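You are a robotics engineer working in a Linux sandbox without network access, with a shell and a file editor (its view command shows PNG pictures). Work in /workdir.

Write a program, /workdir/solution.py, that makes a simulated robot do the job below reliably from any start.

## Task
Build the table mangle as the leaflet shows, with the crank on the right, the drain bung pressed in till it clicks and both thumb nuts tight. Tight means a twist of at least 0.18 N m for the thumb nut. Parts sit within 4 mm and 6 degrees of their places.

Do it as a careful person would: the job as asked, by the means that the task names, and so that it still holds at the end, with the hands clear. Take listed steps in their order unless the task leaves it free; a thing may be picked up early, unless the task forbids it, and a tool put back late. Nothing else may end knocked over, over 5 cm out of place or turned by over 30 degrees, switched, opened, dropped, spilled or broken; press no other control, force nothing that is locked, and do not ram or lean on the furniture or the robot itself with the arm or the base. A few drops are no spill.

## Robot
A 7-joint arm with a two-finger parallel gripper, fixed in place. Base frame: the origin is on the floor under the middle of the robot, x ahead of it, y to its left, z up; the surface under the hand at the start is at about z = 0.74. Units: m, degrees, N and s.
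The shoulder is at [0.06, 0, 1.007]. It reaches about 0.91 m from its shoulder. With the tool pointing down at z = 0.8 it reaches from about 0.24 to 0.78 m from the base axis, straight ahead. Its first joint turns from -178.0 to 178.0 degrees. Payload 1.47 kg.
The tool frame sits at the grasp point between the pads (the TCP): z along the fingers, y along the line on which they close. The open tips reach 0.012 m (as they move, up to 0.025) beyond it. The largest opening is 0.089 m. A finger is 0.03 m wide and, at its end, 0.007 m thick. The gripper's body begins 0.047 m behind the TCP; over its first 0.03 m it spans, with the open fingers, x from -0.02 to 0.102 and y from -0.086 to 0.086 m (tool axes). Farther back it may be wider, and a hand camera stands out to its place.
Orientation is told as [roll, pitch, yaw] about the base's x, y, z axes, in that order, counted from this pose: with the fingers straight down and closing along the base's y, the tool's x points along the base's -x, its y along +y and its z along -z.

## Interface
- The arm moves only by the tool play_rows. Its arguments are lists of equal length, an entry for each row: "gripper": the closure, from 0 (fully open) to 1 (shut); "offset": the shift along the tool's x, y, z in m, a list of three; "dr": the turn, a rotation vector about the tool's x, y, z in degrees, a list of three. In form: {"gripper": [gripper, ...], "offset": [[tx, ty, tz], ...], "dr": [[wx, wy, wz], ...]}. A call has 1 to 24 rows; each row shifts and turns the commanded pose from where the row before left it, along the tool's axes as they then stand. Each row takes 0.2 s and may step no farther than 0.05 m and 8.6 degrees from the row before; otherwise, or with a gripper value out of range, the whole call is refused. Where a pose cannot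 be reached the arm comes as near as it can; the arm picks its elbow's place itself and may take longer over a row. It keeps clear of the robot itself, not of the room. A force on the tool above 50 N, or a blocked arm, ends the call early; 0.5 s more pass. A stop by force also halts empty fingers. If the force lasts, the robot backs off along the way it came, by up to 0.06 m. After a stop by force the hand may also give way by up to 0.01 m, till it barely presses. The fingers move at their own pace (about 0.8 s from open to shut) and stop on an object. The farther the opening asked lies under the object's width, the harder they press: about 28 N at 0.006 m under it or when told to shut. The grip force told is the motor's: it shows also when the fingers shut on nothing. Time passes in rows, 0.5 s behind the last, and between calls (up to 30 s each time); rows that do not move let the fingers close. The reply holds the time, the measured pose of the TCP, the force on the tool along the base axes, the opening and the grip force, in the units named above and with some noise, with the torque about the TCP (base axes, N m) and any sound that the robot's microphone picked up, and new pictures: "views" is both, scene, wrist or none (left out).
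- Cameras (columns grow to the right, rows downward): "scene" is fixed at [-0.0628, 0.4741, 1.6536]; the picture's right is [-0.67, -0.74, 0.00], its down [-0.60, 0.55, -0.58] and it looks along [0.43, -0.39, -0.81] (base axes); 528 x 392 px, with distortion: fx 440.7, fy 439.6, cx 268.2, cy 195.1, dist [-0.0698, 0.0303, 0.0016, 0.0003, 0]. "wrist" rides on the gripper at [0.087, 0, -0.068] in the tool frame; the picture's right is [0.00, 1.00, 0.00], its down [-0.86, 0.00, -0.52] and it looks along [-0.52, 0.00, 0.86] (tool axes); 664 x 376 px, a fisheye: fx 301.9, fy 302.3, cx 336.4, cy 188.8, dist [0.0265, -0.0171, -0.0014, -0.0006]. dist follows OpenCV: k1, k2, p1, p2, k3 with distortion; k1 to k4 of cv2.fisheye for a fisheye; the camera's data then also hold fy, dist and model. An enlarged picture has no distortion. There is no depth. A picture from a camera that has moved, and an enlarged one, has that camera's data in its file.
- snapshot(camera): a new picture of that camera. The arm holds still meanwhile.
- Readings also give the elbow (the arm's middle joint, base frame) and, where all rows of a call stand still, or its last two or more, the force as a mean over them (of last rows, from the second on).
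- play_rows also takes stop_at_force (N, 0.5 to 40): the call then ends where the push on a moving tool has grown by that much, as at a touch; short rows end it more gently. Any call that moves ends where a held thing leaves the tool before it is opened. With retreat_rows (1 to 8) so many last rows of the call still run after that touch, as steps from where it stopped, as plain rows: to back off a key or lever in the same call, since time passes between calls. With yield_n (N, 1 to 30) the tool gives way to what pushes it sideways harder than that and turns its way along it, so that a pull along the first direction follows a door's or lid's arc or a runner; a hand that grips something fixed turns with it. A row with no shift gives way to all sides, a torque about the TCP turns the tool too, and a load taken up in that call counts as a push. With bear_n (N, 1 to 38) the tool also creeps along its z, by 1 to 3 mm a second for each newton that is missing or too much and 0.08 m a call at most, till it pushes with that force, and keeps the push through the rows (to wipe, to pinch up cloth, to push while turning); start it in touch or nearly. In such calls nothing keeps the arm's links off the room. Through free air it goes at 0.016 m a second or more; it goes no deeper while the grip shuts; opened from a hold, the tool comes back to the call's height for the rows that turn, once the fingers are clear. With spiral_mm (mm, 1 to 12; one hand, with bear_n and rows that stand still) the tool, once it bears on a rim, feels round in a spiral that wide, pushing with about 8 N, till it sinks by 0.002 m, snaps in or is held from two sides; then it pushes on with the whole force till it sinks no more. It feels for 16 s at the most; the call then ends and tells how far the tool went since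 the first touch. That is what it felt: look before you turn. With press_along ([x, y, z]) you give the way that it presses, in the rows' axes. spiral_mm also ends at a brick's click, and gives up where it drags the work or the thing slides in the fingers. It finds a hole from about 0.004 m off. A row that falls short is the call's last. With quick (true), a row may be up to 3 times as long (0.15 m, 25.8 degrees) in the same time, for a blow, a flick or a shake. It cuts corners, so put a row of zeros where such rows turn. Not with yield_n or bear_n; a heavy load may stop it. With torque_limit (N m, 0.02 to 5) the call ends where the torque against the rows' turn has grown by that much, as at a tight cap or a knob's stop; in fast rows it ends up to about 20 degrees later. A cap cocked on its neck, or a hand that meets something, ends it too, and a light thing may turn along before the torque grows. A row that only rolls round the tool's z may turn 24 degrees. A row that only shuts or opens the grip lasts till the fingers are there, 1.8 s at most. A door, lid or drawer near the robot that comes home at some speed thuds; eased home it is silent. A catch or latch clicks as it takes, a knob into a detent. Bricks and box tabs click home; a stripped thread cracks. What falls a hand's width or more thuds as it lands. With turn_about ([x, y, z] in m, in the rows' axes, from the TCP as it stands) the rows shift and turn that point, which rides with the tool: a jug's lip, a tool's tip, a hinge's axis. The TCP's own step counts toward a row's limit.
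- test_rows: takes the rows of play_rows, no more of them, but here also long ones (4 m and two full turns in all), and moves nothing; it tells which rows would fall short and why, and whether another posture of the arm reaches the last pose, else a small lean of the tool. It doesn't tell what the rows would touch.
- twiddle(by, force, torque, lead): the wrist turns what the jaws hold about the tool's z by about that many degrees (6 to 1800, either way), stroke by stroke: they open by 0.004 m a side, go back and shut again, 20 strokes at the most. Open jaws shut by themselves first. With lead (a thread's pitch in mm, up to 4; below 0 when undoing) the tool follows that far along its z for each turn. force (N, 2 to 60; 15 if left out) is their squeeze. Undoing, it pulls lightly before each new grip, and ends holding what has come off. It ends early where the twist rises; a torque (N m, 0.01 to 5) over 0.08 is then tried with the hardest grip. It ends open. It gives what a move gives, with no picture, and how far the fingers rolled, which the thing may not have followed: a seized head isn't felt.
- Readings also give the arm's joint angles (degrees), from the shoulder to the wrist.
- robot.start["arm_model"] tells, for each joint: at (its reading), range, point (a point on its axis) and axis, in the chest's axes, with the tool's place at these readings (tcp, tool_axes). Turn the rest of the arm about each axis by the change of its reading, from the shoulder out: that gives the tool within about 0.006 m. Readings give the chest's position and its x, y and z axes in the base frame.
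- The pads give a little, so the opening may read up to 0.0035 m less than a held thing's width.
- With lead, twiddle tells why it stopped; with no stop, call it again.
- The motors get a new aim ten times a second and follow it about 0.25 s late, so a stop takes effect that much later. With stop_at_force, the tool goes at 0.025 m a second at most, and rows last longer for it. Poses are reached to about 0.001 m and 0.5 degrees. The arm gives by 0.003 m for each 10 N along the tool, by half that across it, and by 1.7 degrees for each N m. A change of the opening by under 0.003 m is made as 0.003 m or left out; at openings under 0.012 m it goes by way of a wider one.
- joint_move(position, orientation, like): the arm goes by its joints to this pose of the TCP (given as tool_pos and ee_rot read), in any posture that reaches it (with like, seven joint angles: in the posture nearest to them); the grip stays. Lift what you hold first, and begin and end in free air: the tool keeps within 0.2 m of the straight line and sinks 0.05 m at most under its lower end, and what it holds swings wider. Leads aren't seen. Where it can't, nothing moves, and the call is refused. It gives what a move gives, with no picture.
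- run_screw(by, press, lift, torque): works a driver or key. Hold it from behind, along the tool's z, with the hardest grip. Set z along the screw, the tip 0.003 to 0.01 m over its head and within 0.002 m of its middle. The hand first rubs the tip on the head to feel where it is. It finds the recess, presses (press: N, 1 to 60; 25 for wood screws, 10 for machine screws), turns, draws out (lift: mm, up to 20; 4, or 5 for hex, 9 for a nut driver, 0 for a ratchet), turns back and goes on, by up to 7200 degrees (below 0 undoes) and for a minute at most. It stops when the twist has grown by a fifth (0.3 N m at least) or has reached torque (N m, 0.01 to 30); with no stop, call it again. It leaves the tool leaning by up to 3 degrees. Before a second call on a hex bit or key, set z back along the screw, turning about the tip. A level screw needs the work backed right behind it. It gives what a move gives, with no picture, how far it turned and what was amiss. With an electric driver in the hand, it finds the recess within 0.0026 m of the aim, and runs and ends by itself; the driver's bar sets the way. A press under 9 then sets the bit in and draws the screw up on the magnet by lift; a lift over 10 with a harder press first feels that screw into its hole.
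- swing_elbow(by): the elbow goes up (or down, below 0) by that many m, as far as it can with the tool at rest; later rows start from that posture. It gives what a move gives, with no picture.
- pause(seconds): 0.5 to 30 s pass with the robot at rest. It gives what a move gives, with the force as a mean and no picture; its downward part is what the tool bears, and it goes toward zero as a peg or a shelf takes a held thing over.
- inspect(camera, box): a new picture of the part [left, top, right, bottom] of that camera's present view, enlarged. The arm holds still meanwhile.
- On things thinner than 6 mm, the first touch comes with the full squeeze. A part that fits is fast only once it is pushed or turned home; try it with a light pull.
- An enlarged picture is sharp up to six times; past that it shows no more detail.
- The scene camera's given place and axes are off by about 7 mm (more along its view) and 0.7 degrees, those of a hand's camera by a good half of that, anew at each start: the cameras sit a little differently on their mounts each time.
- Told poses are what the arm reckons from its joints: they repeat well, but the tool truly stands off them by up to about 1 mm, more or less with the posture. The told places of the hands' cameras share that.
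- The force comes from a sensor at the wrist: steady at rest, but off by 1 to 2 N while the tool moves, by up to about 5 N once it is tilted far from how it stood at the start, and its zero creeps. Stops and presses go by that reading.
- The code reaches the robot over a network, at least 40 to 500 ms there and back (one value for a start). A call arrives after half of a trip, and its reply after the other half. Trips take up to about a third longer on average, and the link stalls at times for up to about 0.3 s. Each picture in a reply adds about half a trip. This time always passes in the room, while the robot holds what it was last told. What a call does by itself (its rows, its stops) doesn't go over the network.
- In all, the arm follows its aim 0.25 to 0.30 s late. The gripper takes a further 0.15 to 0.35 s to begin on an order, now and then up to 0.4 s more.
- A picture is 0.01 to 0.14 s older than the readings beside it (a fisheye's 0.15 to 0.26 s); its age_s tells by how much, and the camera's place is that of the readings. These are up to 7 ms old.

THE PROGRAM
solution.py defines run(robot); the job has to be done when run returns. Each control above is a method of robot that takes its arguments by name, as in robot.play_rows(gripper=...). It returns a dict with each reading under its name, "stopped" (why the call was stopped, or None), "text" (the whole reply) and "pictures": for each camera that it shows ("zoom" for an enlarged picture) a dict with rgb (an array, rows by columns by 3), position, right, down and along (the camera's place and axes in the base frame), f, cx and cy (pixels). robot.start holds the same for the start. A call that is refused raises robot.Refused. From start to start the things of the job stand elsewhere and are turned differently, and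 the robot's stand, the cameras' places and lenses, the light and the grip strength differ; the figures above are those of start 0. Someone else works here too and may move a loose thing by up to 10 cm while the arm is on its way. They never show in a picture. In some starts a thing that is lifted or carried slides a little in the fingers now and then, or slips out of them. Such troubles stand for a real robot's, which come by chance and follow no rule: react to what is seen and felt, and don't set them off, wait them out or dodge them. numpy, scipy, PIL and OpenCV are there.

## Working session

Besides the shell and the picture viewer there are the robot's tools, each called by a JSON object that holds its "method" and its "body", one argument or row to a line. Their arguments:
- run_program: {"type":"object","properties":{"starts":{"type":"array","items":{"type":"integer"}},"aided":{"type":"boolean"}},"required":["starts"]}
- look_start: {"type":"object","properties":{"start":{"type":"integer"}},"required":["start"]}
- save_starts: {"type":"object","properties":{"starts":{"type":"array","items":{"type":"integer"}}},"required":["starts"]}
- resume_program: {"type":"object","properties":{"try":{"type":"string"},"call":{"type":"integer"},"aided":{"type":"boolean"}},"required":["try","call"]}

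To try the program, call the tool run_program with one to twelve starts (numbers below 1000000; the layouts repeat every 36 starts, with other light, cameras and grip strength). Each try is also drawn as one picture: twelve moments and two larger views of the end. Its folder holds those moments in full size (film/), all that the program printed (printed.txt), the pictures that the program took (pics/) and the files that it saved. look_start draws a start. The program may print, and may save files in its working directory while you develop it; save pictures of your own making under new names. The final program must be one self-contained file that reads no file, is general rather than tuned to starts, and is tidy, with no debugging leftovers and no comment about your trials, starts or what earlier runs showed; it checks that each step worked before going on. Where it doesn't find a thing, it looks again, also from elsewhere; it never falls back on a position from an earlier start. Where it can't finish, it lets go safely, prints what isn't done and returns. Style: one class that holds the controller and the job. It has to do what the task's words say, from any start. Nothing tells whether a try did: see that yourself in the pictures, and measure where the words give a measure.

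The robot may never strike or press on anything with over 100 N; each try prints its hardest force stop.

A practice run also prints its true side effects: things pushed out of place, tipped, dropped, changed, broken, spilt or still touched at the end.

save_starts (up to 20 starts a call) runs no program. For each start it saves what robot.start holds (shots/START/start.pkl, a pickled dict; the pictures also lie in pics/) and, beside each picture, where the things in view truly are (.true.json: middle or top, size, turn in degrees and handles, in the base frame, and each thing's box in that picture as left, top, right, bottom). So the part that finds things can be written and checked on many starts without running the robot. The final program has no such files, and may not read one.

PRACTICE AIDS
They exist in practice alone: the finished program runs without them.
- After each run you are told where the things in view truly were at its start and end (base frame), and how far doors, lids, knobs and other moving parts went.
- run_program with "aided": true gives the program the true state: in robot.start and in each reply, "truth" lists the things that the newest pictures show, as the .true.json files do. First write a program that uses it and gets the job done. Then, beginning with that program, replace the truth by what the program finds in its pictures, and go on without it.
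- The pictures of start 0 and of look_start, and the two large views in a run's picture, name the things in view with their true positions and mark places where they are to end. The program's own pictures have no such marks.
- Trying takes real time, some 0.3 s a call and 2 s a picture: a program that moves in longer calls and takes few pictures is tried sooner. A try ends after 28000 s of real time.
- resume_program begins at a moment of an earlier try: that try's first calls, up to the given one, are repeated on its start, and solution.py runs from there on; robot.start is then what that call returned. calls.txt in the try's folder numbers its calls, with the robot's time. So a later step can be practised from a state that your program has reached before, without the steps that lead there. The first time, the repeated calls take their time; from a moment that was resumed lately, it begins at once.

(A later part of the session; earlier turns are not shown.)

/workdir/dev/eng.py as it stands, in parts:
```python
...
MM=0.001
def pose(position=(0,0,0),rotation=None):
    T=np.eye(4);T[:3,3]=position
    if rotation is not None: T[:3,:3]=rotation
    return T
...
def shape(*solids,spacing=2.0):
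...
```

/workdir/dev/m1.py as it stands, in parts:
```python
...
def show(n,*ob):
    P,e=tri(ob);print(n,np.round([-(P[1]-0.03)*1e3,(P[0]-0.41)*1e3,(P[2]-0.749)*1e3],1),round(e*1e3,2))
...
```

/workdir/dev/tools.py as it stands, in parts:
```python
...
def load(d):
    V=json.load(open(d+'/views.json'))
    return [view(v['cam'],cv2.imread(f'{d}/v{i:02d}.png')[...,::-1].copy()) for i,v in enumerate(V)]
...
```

View /tmp/a.png

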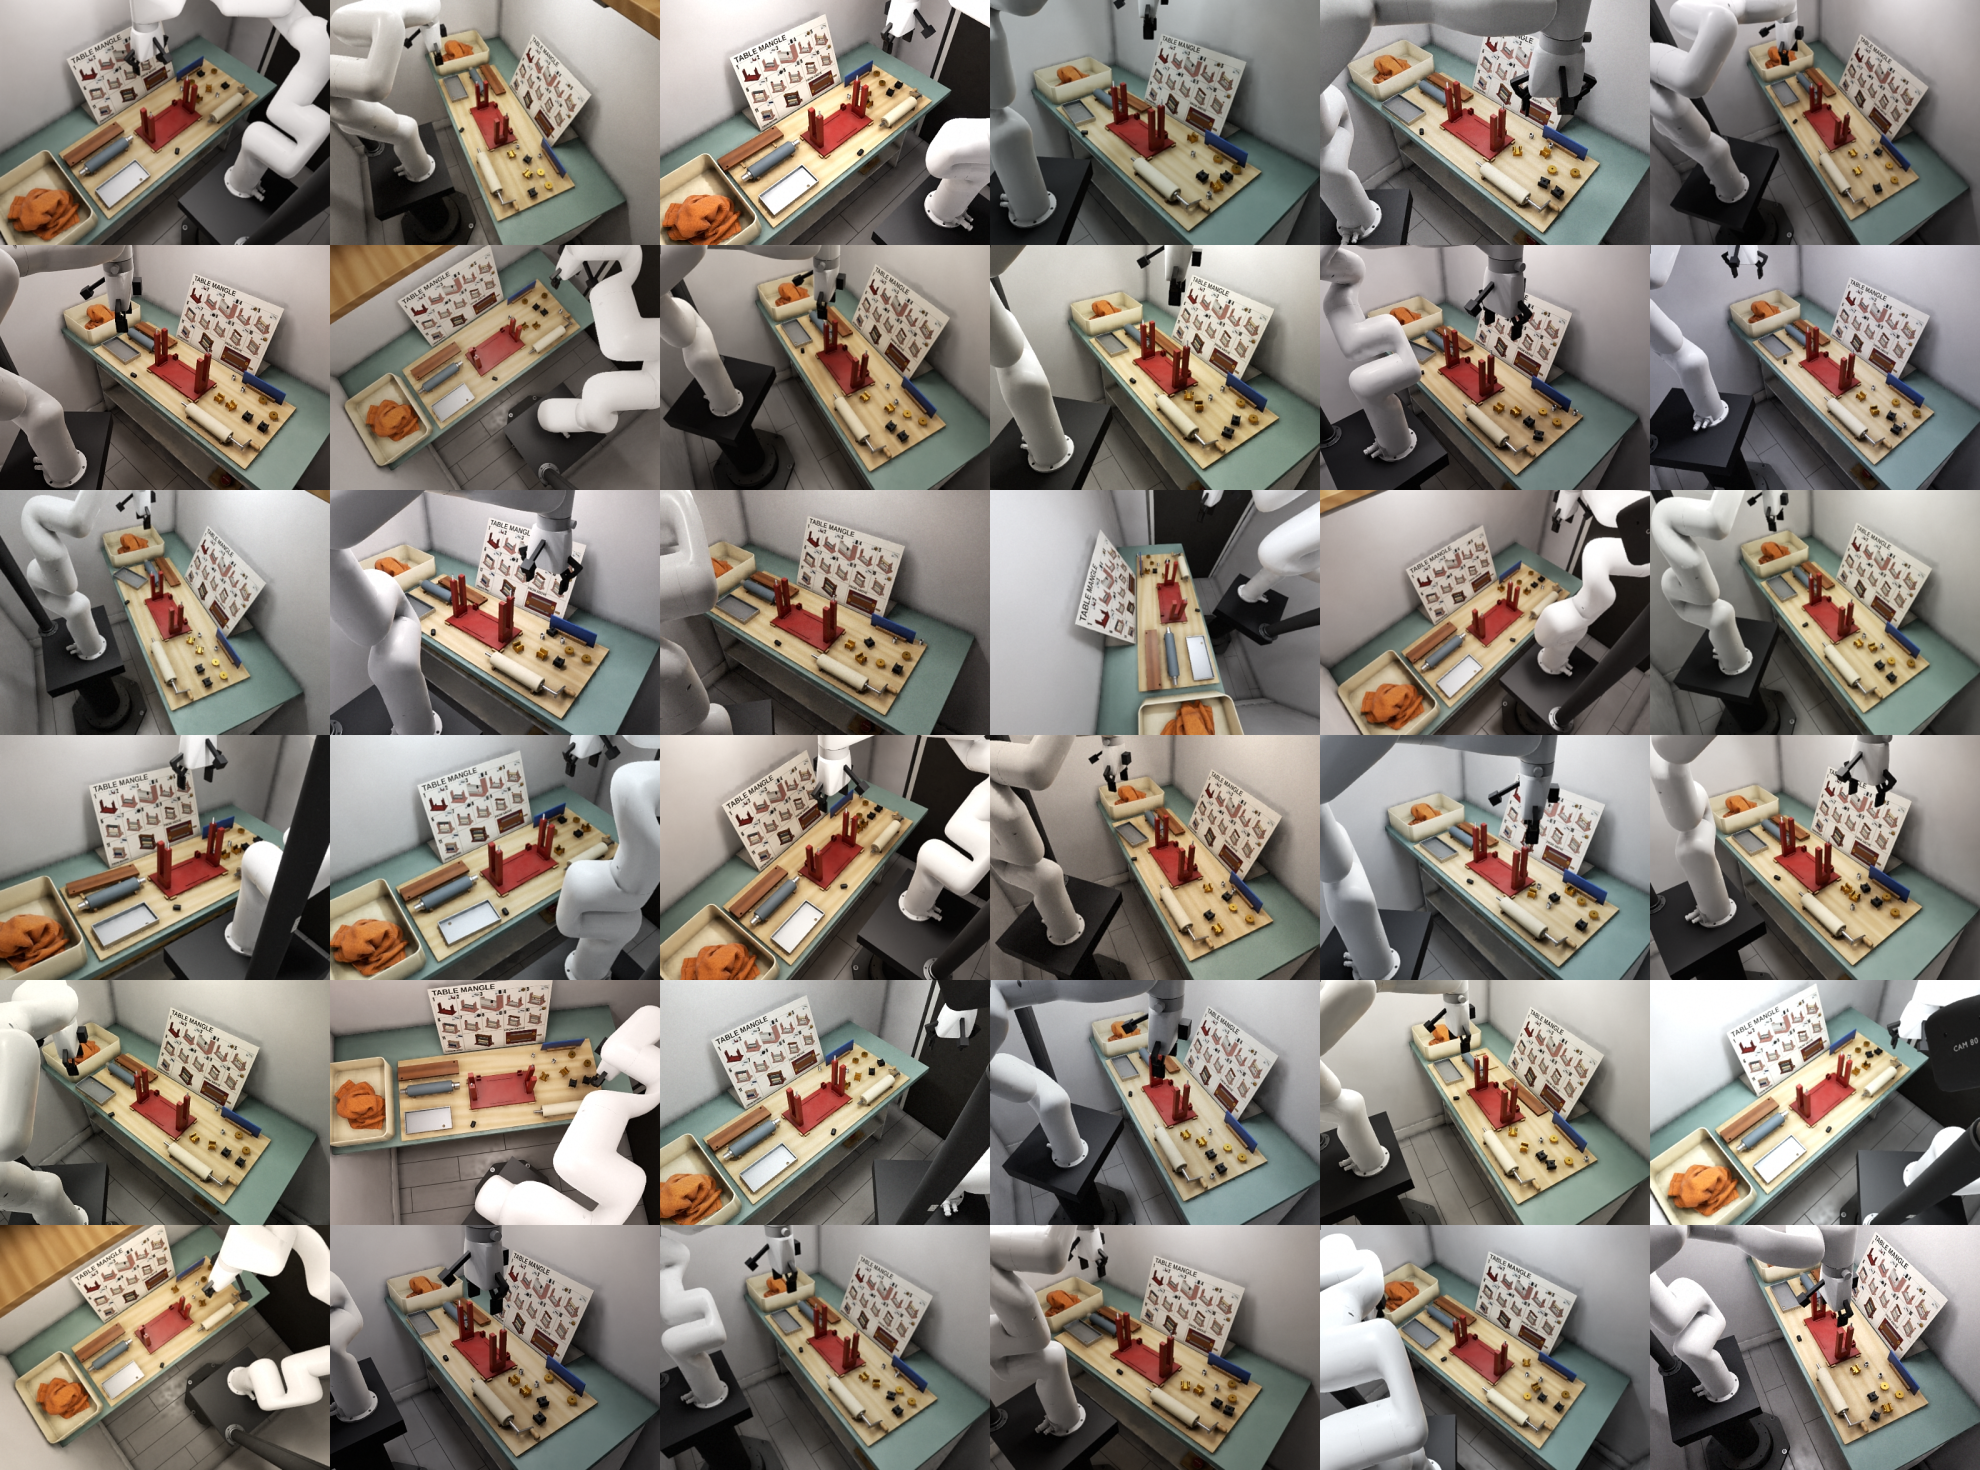

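```bash
cd /workdir; python3 -c "
import pickle,json,numpy as np
for i in range(36):
    t={ (x['name'],tuple(x['centre'])):x for c in ('scene','wrist') for x in json.load(open(f'shots/{i}/pics/000_{c}.true.json'))['things']}
    t=list(t.values())
    f=[x for x in t if 'frame' in x['name']]
    if not f: print(i,sorted(x['name'] for x in t));continue
    f=f[0]; c=np.array(f['centre']); a=np.radians(f['yaw']); X=np.array([np.cos(a),np.sin(a)]);Y=np.array([-X[1],X[0]])
    far=max(t,key=lambda x:np.hypot(*x['centre'][:2]) if 'leaf' not in x['name'] else 0); near=min(t,key=lambda x:np.hypot(*x['centre'][:2]))
    b=[x for x in t if 'bung' in x['name']]
    g=lambda n:[(round((np.array(x['centre'])-c)[:2]@X*1000),round((np.array(x['centre'])-c)[:2]@Y*1000+4),round((x['yaw']-f['yaw']+180)%360-180)) for x in t if n in x['name']]
    print(i,f['yaw'],f['foot_top_z'][0],(-c[:2]@X*1000).round(),(-c[:2]@Y*1000).round(),len(t),far['name'][-5:],np.hypot(*far['centre'][:2]).round(2),near['name'][-5:],np.hypot(*near['centre'][:2]).round(2),b and b[0]['tilt'],g('bar'),g('pan'),g('plain'),g('crank'),g('guard'))
"
```

```text
0 -90.0 0.749 30.0 -414.0 16 guard 0.61  bung 0.31 90 [(-275, 120, 0)] [(-290, -80, 0)] [(-270, 40, 83)] [(252, -91, 90)] [(270, 155, 0)]
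1 -90.0 0.749 80.0 -414.0 16 p bar 0.64  bung 0.29 90 [(-275, 120, 0)] [(-290, -80, 0)] [(-270, 40, 90)] [(252, -91, 90)] [(270, 155, 0)]
2 -90.0 0.749 30.0 -514.0 16 p bar 0.72  bung 0.38 90 [(-290, 139, 178)] [(-290, -80, 0)] [(-270, 40, 90)] [(252, -91, 90)] [(270, 155, 0)]
3 -45.0 0.749 30.0 -464.0 16 b nut 0.66  bung 0.36 90 [(-231, 125, -177)] [(-286, -95, 173)] [(-271, 40, 90)] [(252, -91, 90)] [(270, 155, 0)]
4 ['bronze bearing', 'bronze bearing', 'crank roller', 'drain bung', 'drip pan', 'plain roller', 'pressure block', 'pressure block', 'pressure spring', 'pressure spring', 'splash guard', 'thumb nut', 'thumb nut', 'top bar']
5 -45.0 0.749 30.0 -514.0 16 guard 0.71  bung 0.41 90 [(-274, 120, 0)] [(-289, -80, 0)] [(-269, 40, 90)] [(252, -91, 90)] [(270, 155, 0)]
6 -45.0 0.749 -20.0 -564.0 16 guard 0.77  bung 0.45 90 [(-275, 119, 0)] [(-298, -63, -1)] [(-270, 39, 90)] [(252, -91, 90)] [(270, 155, 0)]
7 -90.0 0.749 30.0 -464.0 15 guard 0.66  bung 0.37 90 [(-247, 121, 179)] [(-290, -80, 0)] [(-270, 40, 90)] [(252, -91, 90)] [(270, 155, 0)]
8 -45.0 0.749 -120.0 -514.0 16 b nut 0.78  bung 0.41 0 [(-274, 120, 0)] [(-289, -80, 0)] [(-269, 40, 83)] [(252, -91, 90)] [(270, 155, 0)]
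9 -45.0 0.749 80.0 -514.0 16 guard 0.69  bung 0.4 90 [(-154, 120, -180)] [(-291, -80, 0)] [(-270, 39, 90)] [(252, -91, 90)] [(270, 155, 0)]
10 -90.0 0.749 80.0 -414.0 16 pring 0.65 oller 0.36 90 [(-275, 120, 0)] [(-301, -69, 16)] [(-270, 40, 90)] [(252, -91, 90)] [(270, 155, 0)]
11 ['bronze bearing', 'bronze bearing', 'crank roller', 'drain bung', 'drip pan', 'dryer basket', 'orange t-shirt', 'plain roller', 'pressure block', 'pressure block', 'pressure spring', 'pressure spring', 'splash guard', 'thumb nut', 'thumb nut', 'top bar']
12 ['bronze bearing', 'bronze bearing', 'crank roller', 'drain bung', 'drip pan', 'dryer basket', 'orange t-shirt', 'plain roller', 'pressure block', 'pressure block', 'pressure spring', 'pressure spring', 'splash guard', 'thumb nut', 'thumb nut', 'top bar']
13 -90.0 0.749 130.0 -464.0 16 p bar 0.67 oller 0.39 90 [(-214, 120, -2)] [(-290, -80, 0)] [(-270, 40, 90)] [(252, -91, 90)] [(270, 155, 0)]
14 -45.0 0.749 130.0 -564.0 15 p bar 0.79  bung 0.47 90 [(-275, 119, 0)] [(-290, -81, 0)] [(-270, 39, 90)] [(252, -91, 90)] [(269, 155, 0)]
15 -45.0 0.749 -21.0 -514.0 14 b nut 0.73  bung 0.39 90 [(-276, 120, 0)] [(-291, -80, 0)] [(-271, 40, 90)] [(251, -91, 90)] [(269, 155, 0)]
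16 ['bronze bearing', 'bronze bearing', 'crank roller', 'drain bung', 'drip pan', 'plain roller', 'pressure block', 'pressure block', 'pressure spring', 'pressure spring', 'splash guard', 'thumb nut', 'thumb nut', 'top bar']
17 ['bronze bearing', 'bronze bearing', 'crank roller', 'drain bung', 'drip pan', 'dryer basket', 'orange t-shirt', 'plain roller', 'pressure block', 'pressure block', 'pressure spring', 'pressure spring', 'splash guard', 'thumb nut', 'thumb nut', 'top bar']
18 -90.0 0.749 -20.0 -364.0 16 b nut 0.6  bung 0.28 90 [(-262, 131, 174)] [(-290, -80, 0)] [(-270, 40, 90)] [(252, -91, 90)] [(270, 155, 0)]
19 -90.0 0.749 -70.0 -464.0 16 guard 0.7  bung 0.35 90 [(-275, 120, 0)] [(-262, -88, 175)] [(-270, 40, 90)] [(252, -91, 90)] [(270, 155, 0)]
20 -90.0 0.749 30.0 -414.0 16 pring 0.65  bung 0.32 90 [(-275, 120, 0)] [(-290, -80, 0)] [(-270, 40, 90)] [(252, -91, 90)] [(270, 155, 0)]
21 -45.0 0.749 80.0 -514.0 16 p bar 0.72  bung 0.41 90 [(-275, 119, 0)] [(-257, -90, 11)] [(-270, 39, 90)] [(252, -91, 90)] [(270, 155, 0)]
22 -45.0 0.749 30.0 -564.0 16 guard 0.75  bung 0.45 90 [(-276, 120, 0)] [(-291, -80, 0)] [(-270, 39, 90)] [(251, -91, 90)] [(269, 155, 0)]
23 -90.0 0.749 -20.0 -414.0 16 guard 0.64  bung 0.3 90 [(-275, 120, 0)] [(-290, -80, 0)] [(-270, 40, 90)] [(252, -91, 90)] [(270, 155, 0)]
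24 -45.0 0.749 30.0 -564.0 16 guard 0.75  bung 0.46 90 [(-276, 120, 0)] [(-308, -96, -178)] [(-270, 39, 90)] [(251, -91, 90)] [(269, 155, 0)]
25 -135.0 0.749 30.0 -464.0 16 guard 0.66  bung 0.38 90 [(-276, 120, 0)] [(-291, -80, 0)] [(-271, 40, 90)] [(252, -91, 90)] [(270, 155, 0)]
26 ['bronze bearing', 'bronze bearing', 'crank roller', 'drain bung', 'drip pan', 'plain roller', 'pressure block', 'pressure block', 'pressure spring', 'pressure spring', 'splash guard', 'thumb nut', 'thumb nut', 'top bar']
27 -45.0 0.749 30.0 -464.0 16 guard 0.66  bung 0.36 90 [(-276, 120, 0)] [(-291, -80, 0)] [(-271, 40, 90)] [(252, -91, 90)] [(270, 155, 0)]
28 -90.0 0.749 30.0 -564.0 16 pring 0.79  bung 0.46 90 [(18, 140, 4)] [(-290, -80, 0)] [(-270, 40, 90)] [(252, -91, 90)] [(270, 155, 0)]
29 -45.0 0.749 -21.0 -514.0 16 guard 0.73  bung 0.4 90 [(-276, 120, 0)] [(-291, -80, 0)] [(-271, 40, 90)] [(251, -91, 90)] [(269, 155, 0)]
30 -90.0 0.749 130.0 -464.0 16 p bar 0.71 oller 0.39 90 [(-275, 120, 0)] [(-290, -80, 0)] [(-270, 40, 83)] [(252, -91, 90)] [(270, 155, 0)]
31 -90.0 0.749 -20.0 -514.0 16 guard 0.73  bung 0.39 90 [(-275, 120, 0)] [(-311, -100, 176)] [(-270, 40, 90)] [(252, -91, 90)] [(270, 155, 0)]
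32 -90.0 0.749 -70.0 -564.0 16 guard 0.79  bung 0.45 90 [(-275, 120, 0)] [(-290, -80, 0)] [(-270, 40, 90)] [(252, -91, 90)] [(270, 155, 0)]
33 -90.0 0.749 -20.0 -414.0 16 guard 0.64  bung 0.31 90 [(-275, 120, 0)] [(-321, -46, -2)] [(-270, 40, 90)] [(252, -91, 90)] [(270, 155, 0)]
34 -45.0 0.749 130.0 -513.0 15 p bar 0.75 oller 0.44 90 [(-275, 121, 0)] [(-290, -79, 0)] [(-270, 41, 90)] [(252, -91, 90)] [(270, 155, 0)]
35 -90.0 0.749 30.0 -514.0 16 guard 0.71  bung 0.4 90 [(-275, 120, 0)] [(-290, -80, 0)] [(-270, 40, 90)] [(252, -91, 90)] [(270, 155, 0)]
```

```bash
mkdir -p /workdir/src && cd /workdir/src && cat > a_geometry.py <<'EOF'
"""Builds the table mangle in the leaflet's order.

Lengths are in mm and angles in degrees; a pose is a 4 x 4 matrix. Every part has a model
made of convex solids, which serves to find it in pictures and to keep the hand clear of it.
The frame's axes: x toward the crank, y toward the back, z up from the board.
"""
from functools import lru_cache
from itertools import product
from types import SimpleNamespace as Record

import cv2
import numpy as np
from numpy.linalg import inv, norm
from scipy.spatial import ConvexHull
from scipy.spatial.transform import Rotation


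# ---------------------------------------------------------------- poses and solids

def shift(x=0.0, y=0.0, z=0.0):
    pose = np.eye(4)
    pose[:3, 3] = x, y, z
    return pose


def twist(vector):
    """The turn about a rotation vector."""
    pose = np.eye(4)
    pose[:3, :3] = Rotation.from_rotvec(vector, degrees=True).as_matrix()
    return pose


def spin(axis, angle):
    return twist(np.eye(3)["xyz".index(axis)] * angle)


def turn_of(pose):
    return Rotation.from_matrix(pose[:3, :3]).as_rotvec(degrees=True)


def apply(pose, points):
    return np.asarray(points) @ pose[:3, :3].T + pose[:3, 3]


def unit(vector):
    return vector / (norm(vector, axis=-1, keepdims=True) + 1e-12)


def wrap(angle):
    return (angle + 180) % 360 - 180


def bearing_of(vector):
    return np.degrees(np.arctan2(vector[1], vector[0]))


def angle_between(a, b):
    return np.degrees(np.arccos(np.clip(unit(a) @ unit(b), -1, 1)))


def swing(a, b):
    """The rotation vector of the shortest turn from direction a to direction b."""
    axis = np.cross(a, b)
    return angle_between(a, b) * (unit(axis) if norm(axis) > 1e-9 else np.array([1.0, 0, 0]))


UP = np.array([0.0, 0.0, 1.0])
FINGERS_DOWN = spin("x", 180)


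def block(xs, ys, zs):
    return np.array(list(product(xs, ys, zs)), float)


def lathe(profile, axis="z", at=(0, 0, 0), sides=32):
    """A round solid from (place on the axis, radius) pairs."""
    angles = np.arange(sides) * 2 * np.pi / sides
    points = np.array([(r * np.cos(a), r * np.sin(a), h) for h, r in profile for a in angles])
    return np.roll(points, "xyz".index(axis) - 2, axis=1) + at


def edge_points(hull, spacing):
    """Points along a hull's edges: place, direction and the normals of the two faces."""
    face, side = np.nonzero(hull.neighbors > np.arange(len(hull.neighbors))[:, None])
    left, right = hull.equations[face, :3], hull.equations[hull.neighbors[face, side], :3]
    start = hull.points[hull.simplices[face, (side + 1) % 3]]
    span = hull.points[hull.simplices[face, (side + 2) % 3]] - start
    length = norm(span, axis=1) * ((left * right).sum(1) < 0.9999)
    ends = np.cumsum(length)
    marks = np.arange(spacing / 2, ends[-1], spacing)
    edge = np.searchsorted(ends, marks)
    along = 1 - (ends[edge] - marks) / length[edge]
    return start[edge] + along[:, None] * span[edge], unit(span[edge]), left[edge], right[edge]


def model_of(solids, spacing):
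    """A body made of convex solids, with points on the edges that can show."""
    hulls = [ConvexHull(solid) for solid in solids]
    faces = [np.unique(hull.equations.round(5), axis=0) for hull in hulls]
    corners = [hull.points[hull.vertices] for hull in hulls]
    points, tangents, left, right = map(np.vstack, zip(*(edge_points(h, spacing) for h in hulls)))
    angles = (np.arange(16)[:, None] + 0.5) * np.pi / 8
    across = np.cross(tangents, left)
    ring = points[:, None] + 0.15 * (np.cos(angles) * left[:, None] + np.sin(angles) * across[:, None])
    buried = np.zeros(ring.shape[:2], bool)
    for planes, solid in zip(faces, corners):
        near = ((points > solid.min(0) - 1) & (points < solid.max(0) + 1)).all(1)
        buried[near] |= (ring[near] @ planes[:, :3].T + planes[:, 3]).max(2) < 1e-4
    count = buried.sum(1)
    sharp = (left * right).sum(1) < 0.93
    keep = np.where(sharp, (count != 8) & (count < 15), count <= 8)
    _, sparse = np.unique(np.floor(points[keep] / 3), axis=0, return_index=True)
    low, high = np.vstack(corners).min(0), np.vstack(corners).max(0)
    return Record(faces=faces, corners=corners, points=points[keep], tangents=tangents[keep],
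                  left=left[keep], right=right[keep], sharp=sharp[keep], skin=points[keep][sparse],
                  bounds=[(solid.min(0), solid.max(0)) for solid in corners],
                  middle=(low + high) / 2, radius=norm(high - low) / 2)


def hidden_by(model, eye, points):
    """Which of the points the model hides from the eye (all in the model's axes)."""
    ray = eye - points
    length = norm(ray, axis=1, keepdims=True)
    hidden = np.zeros(len(points), bool)
    for planes in model.faces:
        rate = (ray / length) @ planes[:, :3].T
        cross = -(points @ planes[:, :3].T + planes[:, 3] + 0.05) / np.where(abs(rate) < 1e-9, 1e-9, rate)
        enter = np.where(rate < -1e-9, cross, 0).max(1)
        leave = np.where(rate >= -1e-9, cross, length).min(1)
        hidden |= leave - np.maximum(enter, 0) > 0.3
    return hidden


def distance_to(model, points, limit):
    """How far the nearest of the points is from the model, up to the limit."""
    for planes, (low, high) in zip(model.faces, model.bounds):
        outside = np.maximum(low - points, points - high).max(1)
        near = outside < limit
        if near.any():
            depth = (points[near] @ planes[:, :3].T + planes[:, 3]).max(1)
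            limit = min(limit, np.maximum(depth, outside[near]).min())
    return limit


def clearance(bodies, obstacles, limit):
    """The least gap between two lists of (model, pose), up to the limit."""
    for (model, pose), (other, other_pose) in product(bodies, obstacles):
        between = inv(other_pose) @ pose
        if norm(apply(between, model.middle) - other.middle) < model.radius + other.radius + limit:
            limit = distance_to(other, apply(between, model.skin), limit)
            limit = distance_to(model, apply(inv(between), other.skin), limit)
    return limit

EOF
cat > b_models.py <<'EOF'

# ---------------------------------------------------------------- the kit and the hand

SIDES = (-1, 1)
BOARD_HEIGHT = 749.0
BOARD = block((-400, 400), (-145, 185), [0])
POST_X, POST_TOP, STUD_Y, STUD_TOP = 105.0, 171.0, 20.5, 195.0


def frame_solids():
    solids = [block((-125, 125), (-60, 68), (0, 13))]
    post = ((11.45, 13), (28, 13), (28, POST_TOP), (13.45, POST_TOP), (11.45, POST_TOP - 3.2))
    for s in SIDES:
        solids += [np.array([(s * x, t * y, z) for x in (96, 114) for y, z in post]) for t in SIDES]
        solids += [block((s * 96, s * 114), (-11.45, 11.45), (13, 50)),
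                   lathe(((POST_TOP, 3), (STUD_TOP - 1, 3), (STUD_TOP, 2)), at=(s * POST_X, s * STUD_Y, 0)),
                   block((-50, 50), (s * 45, s * 48), (13, 17)),
                   block((s * 90, s * 93), (-20, 20), (13, 17)),
                   block((s * 72, s * 86.3), (50, 54.6), (13, 40)),
                   block((s * 72, s * 86.3), (61.2, 66), (13, 40)),
                   block((s * 86.3, s * 90.7), (50, 66), (13, 37))]
    return solids


def pan_solids():
    solids = [block((-88, 88), (-43, 43), (0, 3.5)), lathe(((3.5, 5.5), (3.7, 5.5)), at=(55, -28, 0))]
    for s in SIDES:
        solids += [block((-88, 88), (s * 40.6, s * 43), (3.5, 20)),
                   block((s * 85.6, s * 88), (-40.6, 40.6), (3.5, 20))]
    return solids


def bung_solids():
    return [lathe(((4, 8.5), (24.5, 8.5), (26, 7))), lathe(((0, 4), (1.5, 5), (4, 5)))]


def flanges(foot, top):
    """The four lips by which a slider embraces the posts."""
    outline = ((12.5, foot), (12.5, top), (9.55, top), (9.55, foot + 3), (11, foot))
    return [np.array([(s * x, t * y, z) for y in (10.95, 15.4) for x, z in outline])
            for s in SIDES for t in SIDES]


def bearing_solids():
    base = ((9, 0), (10.95, 2.5), (10.95, 14))
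    cheek = ((5.5, 14), (10.95, 14), (10.95, 26), (9, 26), (5.5, 21))
    return ([np.array([(x, s * y, z) for x in (-12.5, 12.5) for s in SIDES for y, z in base])]
            + [np.array([(x, s * y, z) for x in (-12.5, 12.5) for y, z in cheek]) for s in SIDES]
            + flanges(0, 26))


def block_solids():
    body = ((8, 0), (10.95, 5), (10.95, 24))
    return ([np.array([(x, s * y, z) for x in (-12.5, 12.5) for s in SIDES for y, z in body]),
             lathe(((24, 3.95), (30, 3.95), (33, 2.75)))] + flanges(6, 24))


def roller_body():
    return lathe(((-85, 20), (-83, 22), (83, 22), (85, 20)), "x")


def crank_roller_solids():
    return [roller_body(), lathe(((-91, 12), (91, 12)), "x"), lathe(((-116, 5), (134, 5)), "x")]


def crank_solids():
    return [block((134, 138), (-7.6, 52), (-8, 8)), lathe(((138, 7), (171, 7)), "x", at=(0, 45, 0))]


def plain_roller_solids():
    return [roller_body(), lathe(((-94, 13), (-92, 15), (92, 15), (94, 13)), "x"),
            lathe(((-114, 11), (114, 11)), "x")]


def spring_solids():
    return [lathe(((0, 7.8), (21.3, 7.8))), lathe(((21.3, 5.4), (21.5, 5.4)))]


def bar_solids():
    return [block((-120, 120), (-28, 28), (0, 12))] + [
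        lathe(((12, 3.75), (12.2, 3.75)), at=(s * POST_X, s * STUD_Y, 0)) for s in SIDES]


def nut_solids():
    return [lathe(((5, 14.55), (16, 14.55))), lathe(((0, 11), (5, 11))), lathe(((16, 3.15), (16.2, 3.15)))]


def guard_solids():
    return [block((-85, 85), (-2.5, 2.5), (0, 60))]


FULL_OPENING = 88.8


def tip_reach(gap):
    """How far the finger tips stand beyond the TCP; the fingers swing on 55 mm links."""
    return 12 + 55 * (np.sqrt(1 - (gap / 110 - 0.149) ** 2) - 0.7644)


@lru_cache(maxsize=None)
def fingers_model(gap):
    half, tip = gap / 2, tip_reach(gap)
    solids = []
    for s in SIDES:
        solids += [block((-15, 15), (s * half, s * (half + 7)), (tip - 42, tip)),
                   block((-15, 15), (s * (half + 7), s * (half + 13.5)), (tip - 42, tip - 13)),
                   np.vstack([block((-15, 15), (s * (half + 2), s * (half + 20)), [tip - 42]),
                              block((-15, 15), (s * (half + 12), s * (half + 42)), [tip - 66])]),
                   np.vstack([block((-8, 8), (s * (half + 20), s * (half + 42)), [tip - 66]),
                              block((-8, 8), (s * 40, s * 50), [-98])])]
    return model_of(solids, 3)


def hand_solids():
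    """The gripper's body, the camera on its strut, the box across from it and the wrist."""
    return [np.vstack([block((-20, 20), (-50, 50), [-47]), block((-37, 37), (-52, 52), [-150])]),
            block((74, 112), (-15, 15), (-100, -56)),
            np.vstack([block((84, 92), (-6, 6), (-92, -78)), block((26, 34), (-6, 6), (-142, -126))]),
            block((-58, -28), (-25, 25), (-140, -80)),
            lathe(((-290, 46), (-150, 46)), sides=12)]


def leaflet_solids():
    return [np.vstack([block((-212, 212), (188, 340), [-9]), block((-212, 212), (333, 345), [280])])]

EOF
cat > c_vision.py <<'EOF'

# ---------------------------------------------------------------- pictures

def view_of(picture):
    """A picture with its camera's pose as told."""
    u, _, w = np.linalg.svd(np.array([picture["right"], picture["down"], picture["along"]]).T)
    pose = shift(*np.array(picture["position"]) * 1000)
    pose[:3, :3] = u @ w
    rgb = np.asarray(picture["rgb"], np.float32)
    return Record(told=pose, pose=pose, lens=picture.get("model"), dist=picture.get("dist"),
                  focal=np.array([picture["f"], picture.get("fy", picture["f"])]),
                  centre=np.array([picture["cx"], picture["cy"]]), size=np.array(rgb.shape[1::-1]),
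                  tone=cv2.GaussianBlur(np.log(rgb + 25), (0, 0), 0.8), fingers=[], maps={})


def pixels(view, points):
    """Where points, given in the camera's axes, show in its picture."""
    x, y, z = np.moveaxis(points, -1, 0)
    if view.lens == "fisheye":
        radius = np.hypot(x, y) + 1e-9
        angle = np.arctan2(radius, z)
        scale = angle * np.polyval([*view.dist[::-1], 1], angle ** 2) / radius
    else:
        scale = 1 / np.maximum(z, 1)
        if view.lens == "radial":
            k1, k2, _, _, k3 = view.dist
            scale = scale * np.polyval([k3, k2, k1, 1], np.minimum((x * x + y * y) * scale ** 2, 1.5))
    return np.stack([x * scale, y * scale], -1) * view.focal + view.centre


def project(view, points):
    return pixels(view, apply(inv(view.pose), points))


def in_picture(view, spots, border=0):
    return ((spots > border) & (spots < view.size - 1 - border)).all(-1)


def sample(image, spots):
    spots = spots.astype(np.float32)
    return cv2.remap(image, spots[..., 0], spots[..., 1], cv2.INTER_LINEAR)


def unhidden(view, points, blockers):
    """Which of the points (base frame) are in the picture with nothing known before them."""
    clear = in_picture(view, project(view, points), 4)
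    for model, pose in [*blockers, *view.fingers]:
        eye, local = apply(inv(pose), view.pose[:3, 3]), apply(inv(pose), points)
        ray = unit(local - eye)
        near = clear & (norm(np.cross(model.middle - eye, ray), axis=1) < model.radius)
        if near.any():
            clear[near] = ~hidden_by(model, eye, local[near])
    return clear


def outline(view, model, pose, blockers, most):
    """The model's edge points that the view shows (base frame) and their normals in the picture."""
    eye = apply(inv(pose), view.pose[:3, 3])
    ray = eye - model.points
    left, right = (ray * model.left).sum(1) > 0, (ray * model.right).sum(1) > 0
    index = np.flatnonzero(np.where(model.sharp, left | right, left ^ right))
    index = index[in_picture(view, project(view, apply(pose, model.points[index])), 4)]
    index = index[::1 + len(index) // (2 * most)]
    index = index[~hidden_by(model, eye, model.points[index])]
    index = index[unhidden(view, apply(pose, model.points[index]), blockers)]
    points = apply(pose, model.points[index])
    along = project(view, points + 0.1 * model.tangents[index] @ pose[:3, :3].T) - project(view, points)
    return points, unit(along[:, ::-1] * [1, -1])


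def edge_field(view, blur):
    """Edge strength and direction (as a doubled angle) at each pixel."""
    if ("edges", blur) not in view.maps:
        if blur:
            field = cv2.GaussianBlur(edge_field(view, 0), (0, 0), blur) * max(1, blur / 2.5)
        else:
            dy, dx = np.gradient(view.tone, axis=(0, 1))
            field = np.dstack([(dx * dx - dy * dy).sum(2), 2 * (dx * dy).sum(2)])
            field /= (dx * dx + dy * dy).sum(2)[..., None] + 0.035 ** 2
        view.maps["edges", blur] = field
    return view.maps["edges", blur]


def nearest_edges(view, spots, normals, reach):
    """The offset along each normal to the likeliest edge within reach; NaN where there is none."""
    steps = np.arange(-reach - 1, reach + 2)
    line = spots[:, None] + steps[:, None] * normals[:, None]
    along = normals[:, None, ::-1] * [1, -1]
    tone = sum(sample(view.tone, line + k * along) for k in (-1.5, 0, 1.5)) / 3
    slope = norm(tone[:, 2:] - tone[:, :-2], axis=2)
    before, here, after = slope[:, :-2], slope[:, 1:-1], slope[:, 2:]
    peaks = (here >= after) & (here > before) & (here > 0.05)
    merit = peaks * np.minimum(here, 0.3 + 0.1 * here) * np.exp(-0.5 * (steps[2:-2] / (0.6 * reach)) ** 2)
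    best = np.arange(len(spots)), merit.argmax(1)
    bend = np.minimum(before[best] - 2 * here[best] + after[best], -1e-9)
    offset = steps[2:-2][best[1]] + 0.5 * (before[best] - after[best]) / bend
    return np.where(peaks.any(1), offset, np.nan)


def nudged(pose, pivot, change):
    """The pose shifted along and turned about the pivot's axes."""
    return pivot @ shift(*change[:3]) @ twist(change[3:]) @ inv(pivot) @ pose


def pixel_rates(view, points, normals, pivot):
    """How fast edge points move along their normals with each of the six changes about the pivot."""
    axes = pivot[:3, :3].T
    motions = [*np.broadcast_to(axes[:, None], (3, *points.shape)),
               *np.radians(np.cross(axes[:, None], points - pivot[:3, 3]))]
    moved = project(view, points + 0.01 * np.array(motions)) - project(view, points)
    return (moved * normals).sum(2).T / 0.01


def pivot_of(model, pose, axes):
    pivot = axes.copy()
    pivot[:3, 3] = apply(pose, model.middle)
    return pivot


def search(model, pose, views, spread, blockers=(), axes=np.eye(4), paint=None, rounds=5):
    """The pose near the given one that the views' edges (and paint) support best, and its score."""
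    chance = np.random.default_rng(0)
    spread = np.array(spread, float)
    score = 0.0
    for _ in range(rounds):
        pivot = pivot_of(model, pose, axes)
        changes = chance.uniform(-1, 1, (240, 6)) * spread
        changes[0] = 0
        turns = Rotation.from_rotvec(changes[:, 3:], degrees=True).as_matrix().transpose(0, 2, 1)
        total, count = np.zeros(len(changes)), 0
        for view in views:
            points, normals = outline(view, model, pose, blockers, 120)
            if len(points) < 12:
                continue
            spots = pixels(view, apply(inv(view.pose) @ pivot,
                                       apply(inv(pivot), points) @ turns + changes[:, None, :3]))
            wander = np.sqrt(((spots - spots[0]) ** 2).sum(2).mean())
            blur = int(2 ** np.clip(np.round(np.log2(wander / 4 + 0.1)), 0, 4))
            doubled = np.c_[normals[:, 0] ** 2 - normals[:, 1] ** 2, 2 * normals[:, 0] * normals[:, 1]]
            total += (sample(edge_field(view, blur), spots) * doubled).sum((1, 2))
            if paint:
                total += sample(paint_field(view, paint, blur), spots).sum(1)
            count += len(points)
        if not count:
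            return pose, 0.0
        pose, score = nudged(pose, pivot, changes[total.argmax()]), total.max() / count
        spread *= 0.55
    return pose, score


def fit(model, pose, views, doubt, blockers=(), axes=np.eye(4), reaches=(5, 4, 3, 3), mount_doubt=None):
    """Draws the model's edges onto the views' edges by weighted least squares.

    doubt is how far off each of the six changes may be. With mount_doubt the cameras' common
    mounting error is fitted too and the views are put right. Gives the pose and the share of
    edge points that then lie on an edge.
    """
    doubt = np.r_[doubt, np.zeros(6) if mount_doubt is None else mount_doubt]
    moved, support, count = np.zeros(12), 0.0, 0
    for reach in reaches:
        pivot = pivot_of(model, pose, axes)
        rates, offsets = [np.zeros((0, 12))], [np.zeros(0)]
        for view in views:
            points, normals = outline(view, model, pose, blockers, 700)
            if len(points):
                offsets.append(nearest_edges(view, project(view, points), normals, reach))
                rates.append(np.c_[pixel_rates(view, points, normals, pivot),
                                   -pixel_rates(view, points, normals, view.pose)] * doubt)
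        rates, offsets = np.vstack(rates), np.concatenate(offsets)
        count, found = len(offsets), np.isfinite(offsets)
        if found.sum() < 12:
            return Record(pose=pose, support=0.0, count=count)
        rates, offsets, step = rates[found], offsets[found], np.zeros(12)
        for _ in range(5):
            misfit = offsets - rates @ step
            weights = min(1, 60 / len(offsets)) / (1 + (misfit / max(0.7, reach / 4)) ** 2)
            step = np.linalg.solve((rates.T * weights) @ rates + np.eye(12), (rates.T * weights) @ offsets - moved)
        moved += step
        support = (abs(offsets - rates @ step) < 1.3).sum() / count
        pose = nudged(pose, pivot, step[:6] * doubt[:6])
        for view in views if mount_doubt is not None else ():
            view.pose = nudged(view.pose, view.pose, step[6:] * doubt[6:])
    return Record(pose=pose, support=support, count=count)


def ramp(value, low, high):
    return np.clip((value - low) / (high - low), 0, 1)


def paint_field(view, paint, blur):
    """How much each pixel looks like the given paint, from 0 to 1."""
    if (paint, blur) not in view.maps:
        if blur:
            field = cv2.GaussianBlur(paint_field(view, paint, 0), (0, 0), blur)
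        else:
            red, green, blue = np.moveaxis(view.tone, 2, 0)
            field = ramp(red - green - (green - blue), 0.15, 0.35) * ramp(red - green, 0.2, 0.35)
        view.maps[paint, blur] = field.astype(np.float32)
    return view.maps[paint, blur]

EOF
cat > /workdir/dev/t1.py <<'EOF'
import sys,time,pickle,json
exec(''.join(open('/workdir/src/'+f).read() for f in ('a_geometry.py','b_models.py','c_vision.py')))
t=time.time();M=model_of(frame_solids(),2.0);print(time.time()-t,len(M.points),len(M.skin))
def coarse(v):
    spots=np.array(list(product(range(200,900,15),range(-600,601,15),[BOARD_HEIGHT+13])),float)
    red=sample(paint_field(v,'red',8),project(v,spots)[None])[0]
    out=[]
    for _ in range(3):
        s=spots[red.argmax()];red[norm(spots-s,axis=1)<80]=0
        for y in (-30,0,30):
            T=shift(s[0],s[1],BOARD_HEIGHT)@spin('z',bearing_of(s)-90+y)
            out.append(search(M,T,[v],(50,50,0,0,0,20),paint='red',rounds=6))
    return max(out,key=lambda o:o[1])
for i in range(36):
    s=pickle.load(open(f'/workdir/shots/{i}/start.pkl','rb'));v=view_of(s['pictures']['scene']);t=time.time()
    T,sc=coarse(v);r=fit(M,T,[v],(10,10,0,0,0,3))
    th=[x for x in json.load(open(f'/workdir/shots/{i}/pics/000_scene.true.json'))['things'] if 'frame' in x['name']]
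    e=(np.array(th[0]['centre'])*1000-apply(T,[0,4,97])).round(1) if th else T[:3,3].round()
    print(i,round(sc,2),round(r.support,2),e,round(bearing_of(T[:3,0]),1),round(bearing_of(r.pose[:3,0]),1),round(time.time()-t,1))
EOF
cd /workdir/dev; python3 t1.py
```

```text
0.027850627899169922 4178 2266
0 1.23 0.9 [  8.2 -11.3   0. ] -90.1 -90.0 0.3
1 1.21 0.74 [17.6 -7.3  0. ] -90.0 -89.4 0.3
2 1.29 0.88 [-1.1 -8.3  0. ] -89.9 -89.9 0.3
3 1.2 0.85 [19.7  1.9  0. ] -43.7 -43.5 0.3
4 1.24 0.85 [ 356. -336.  749.] -135.0 -135.1 0.3
5 1.19 0.8 [4.3 6.6 0. ] -45.3 -44.9 0.3
6 1.27 0.91 [-6.3 -5.   0. ] -44.5 -45.1 0.3
7 1.17 0.82 [5.9 3.2 0. ] -90.2 -90.2 0.3
8 1.25 0.83 [-19.2   7.3   0. ] -44.9 -44.8 0.3
9 1.19 0.85 [ 17.2 -18.8   0. ] -45.0 -44.4 0.3
10 1.23 0.87 [18.3  6.1  0. ] -89.9 -89.7 0.3
11 1.27 0.87 [ 331. -407.  749.] -135.4 -135.1 0.3
12 1.17 0.73 [412.  30. 749.] -90.8 -90.2 0.3
13 1.25 0.9 [3.2 1.8 0. ] -89.5 -89.8 0.3
14 1.2 0.89 [ 9.  -0.5  0. ] -43.6 -44.5 0.3
15 1.17 0.81 [-2.  -3.1  0. ] -45.8 -44.8 0.3
16 1.16 0.8 [354.  37. 749.] -90.0 -89.8 0.3
17 1.16 0.83 [378. 274. 749.] -45.2 -44.6 0.3
18 1.27 0.86 [ -1.8 -13.6   0. ] -91.6 -90.6 0.3
19 1.31 0.89 [-1.2 12.6  0. ] -90.4 -90.5 0.3
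20 1.22 0.84 [4.4 4.5 0. ] -89.8 -89.8 0.3
21 1.18 0.82 [-22.3  -4.4   0. ] -45.8 -45.2 0.3
22 1.1 0.71 [ 0.3 39.   0. ] -45.4 -46.1 0.3
23 1.24 0.86 [2.1 6.8 0. ] -90.4 -90.0 0.3
24 1.17 0.9 [-0.7 10.8  0. ] -44.7 -44.9 0.3
25 1.31 0.88 [-14.8 -12.    0. ] -134.7 -134.7 0.3
26 1.26 0.89 [358. 422. 749.] -44.1 -43.8 0.3
27 1.13 0.75 [ 2.1 -9.4  0. ] -45.9 -45.2 0.3
28 1.1 0.76 [18.3  6.4  0. ] -90.2 -90.2 0.3
29 1.26 0.87 [-0. -8.  0.] -45.6 -45.6 0.3
30 1.12 0.83 [-16.7  -5.4   0. ] -89.6 -89.4 0.3
31 1.24 0.87 [23.7  3.   0. ] -90.1 -89.8 0.3
32 1.21 0.81 [  6.8 -16.3   0. ] -89.7 -90.2 0.3
33 1.17 0.87 [16.5  4.   0. ] -89.2 -90.0 0.3
34 1.21 0.88 [-0.3 15.4  0. ] -44.8 -45.1 0.3
35 1.19 0.8 [ 0.9 -5.7  0. ] -89.4 -89.4 0.3
```

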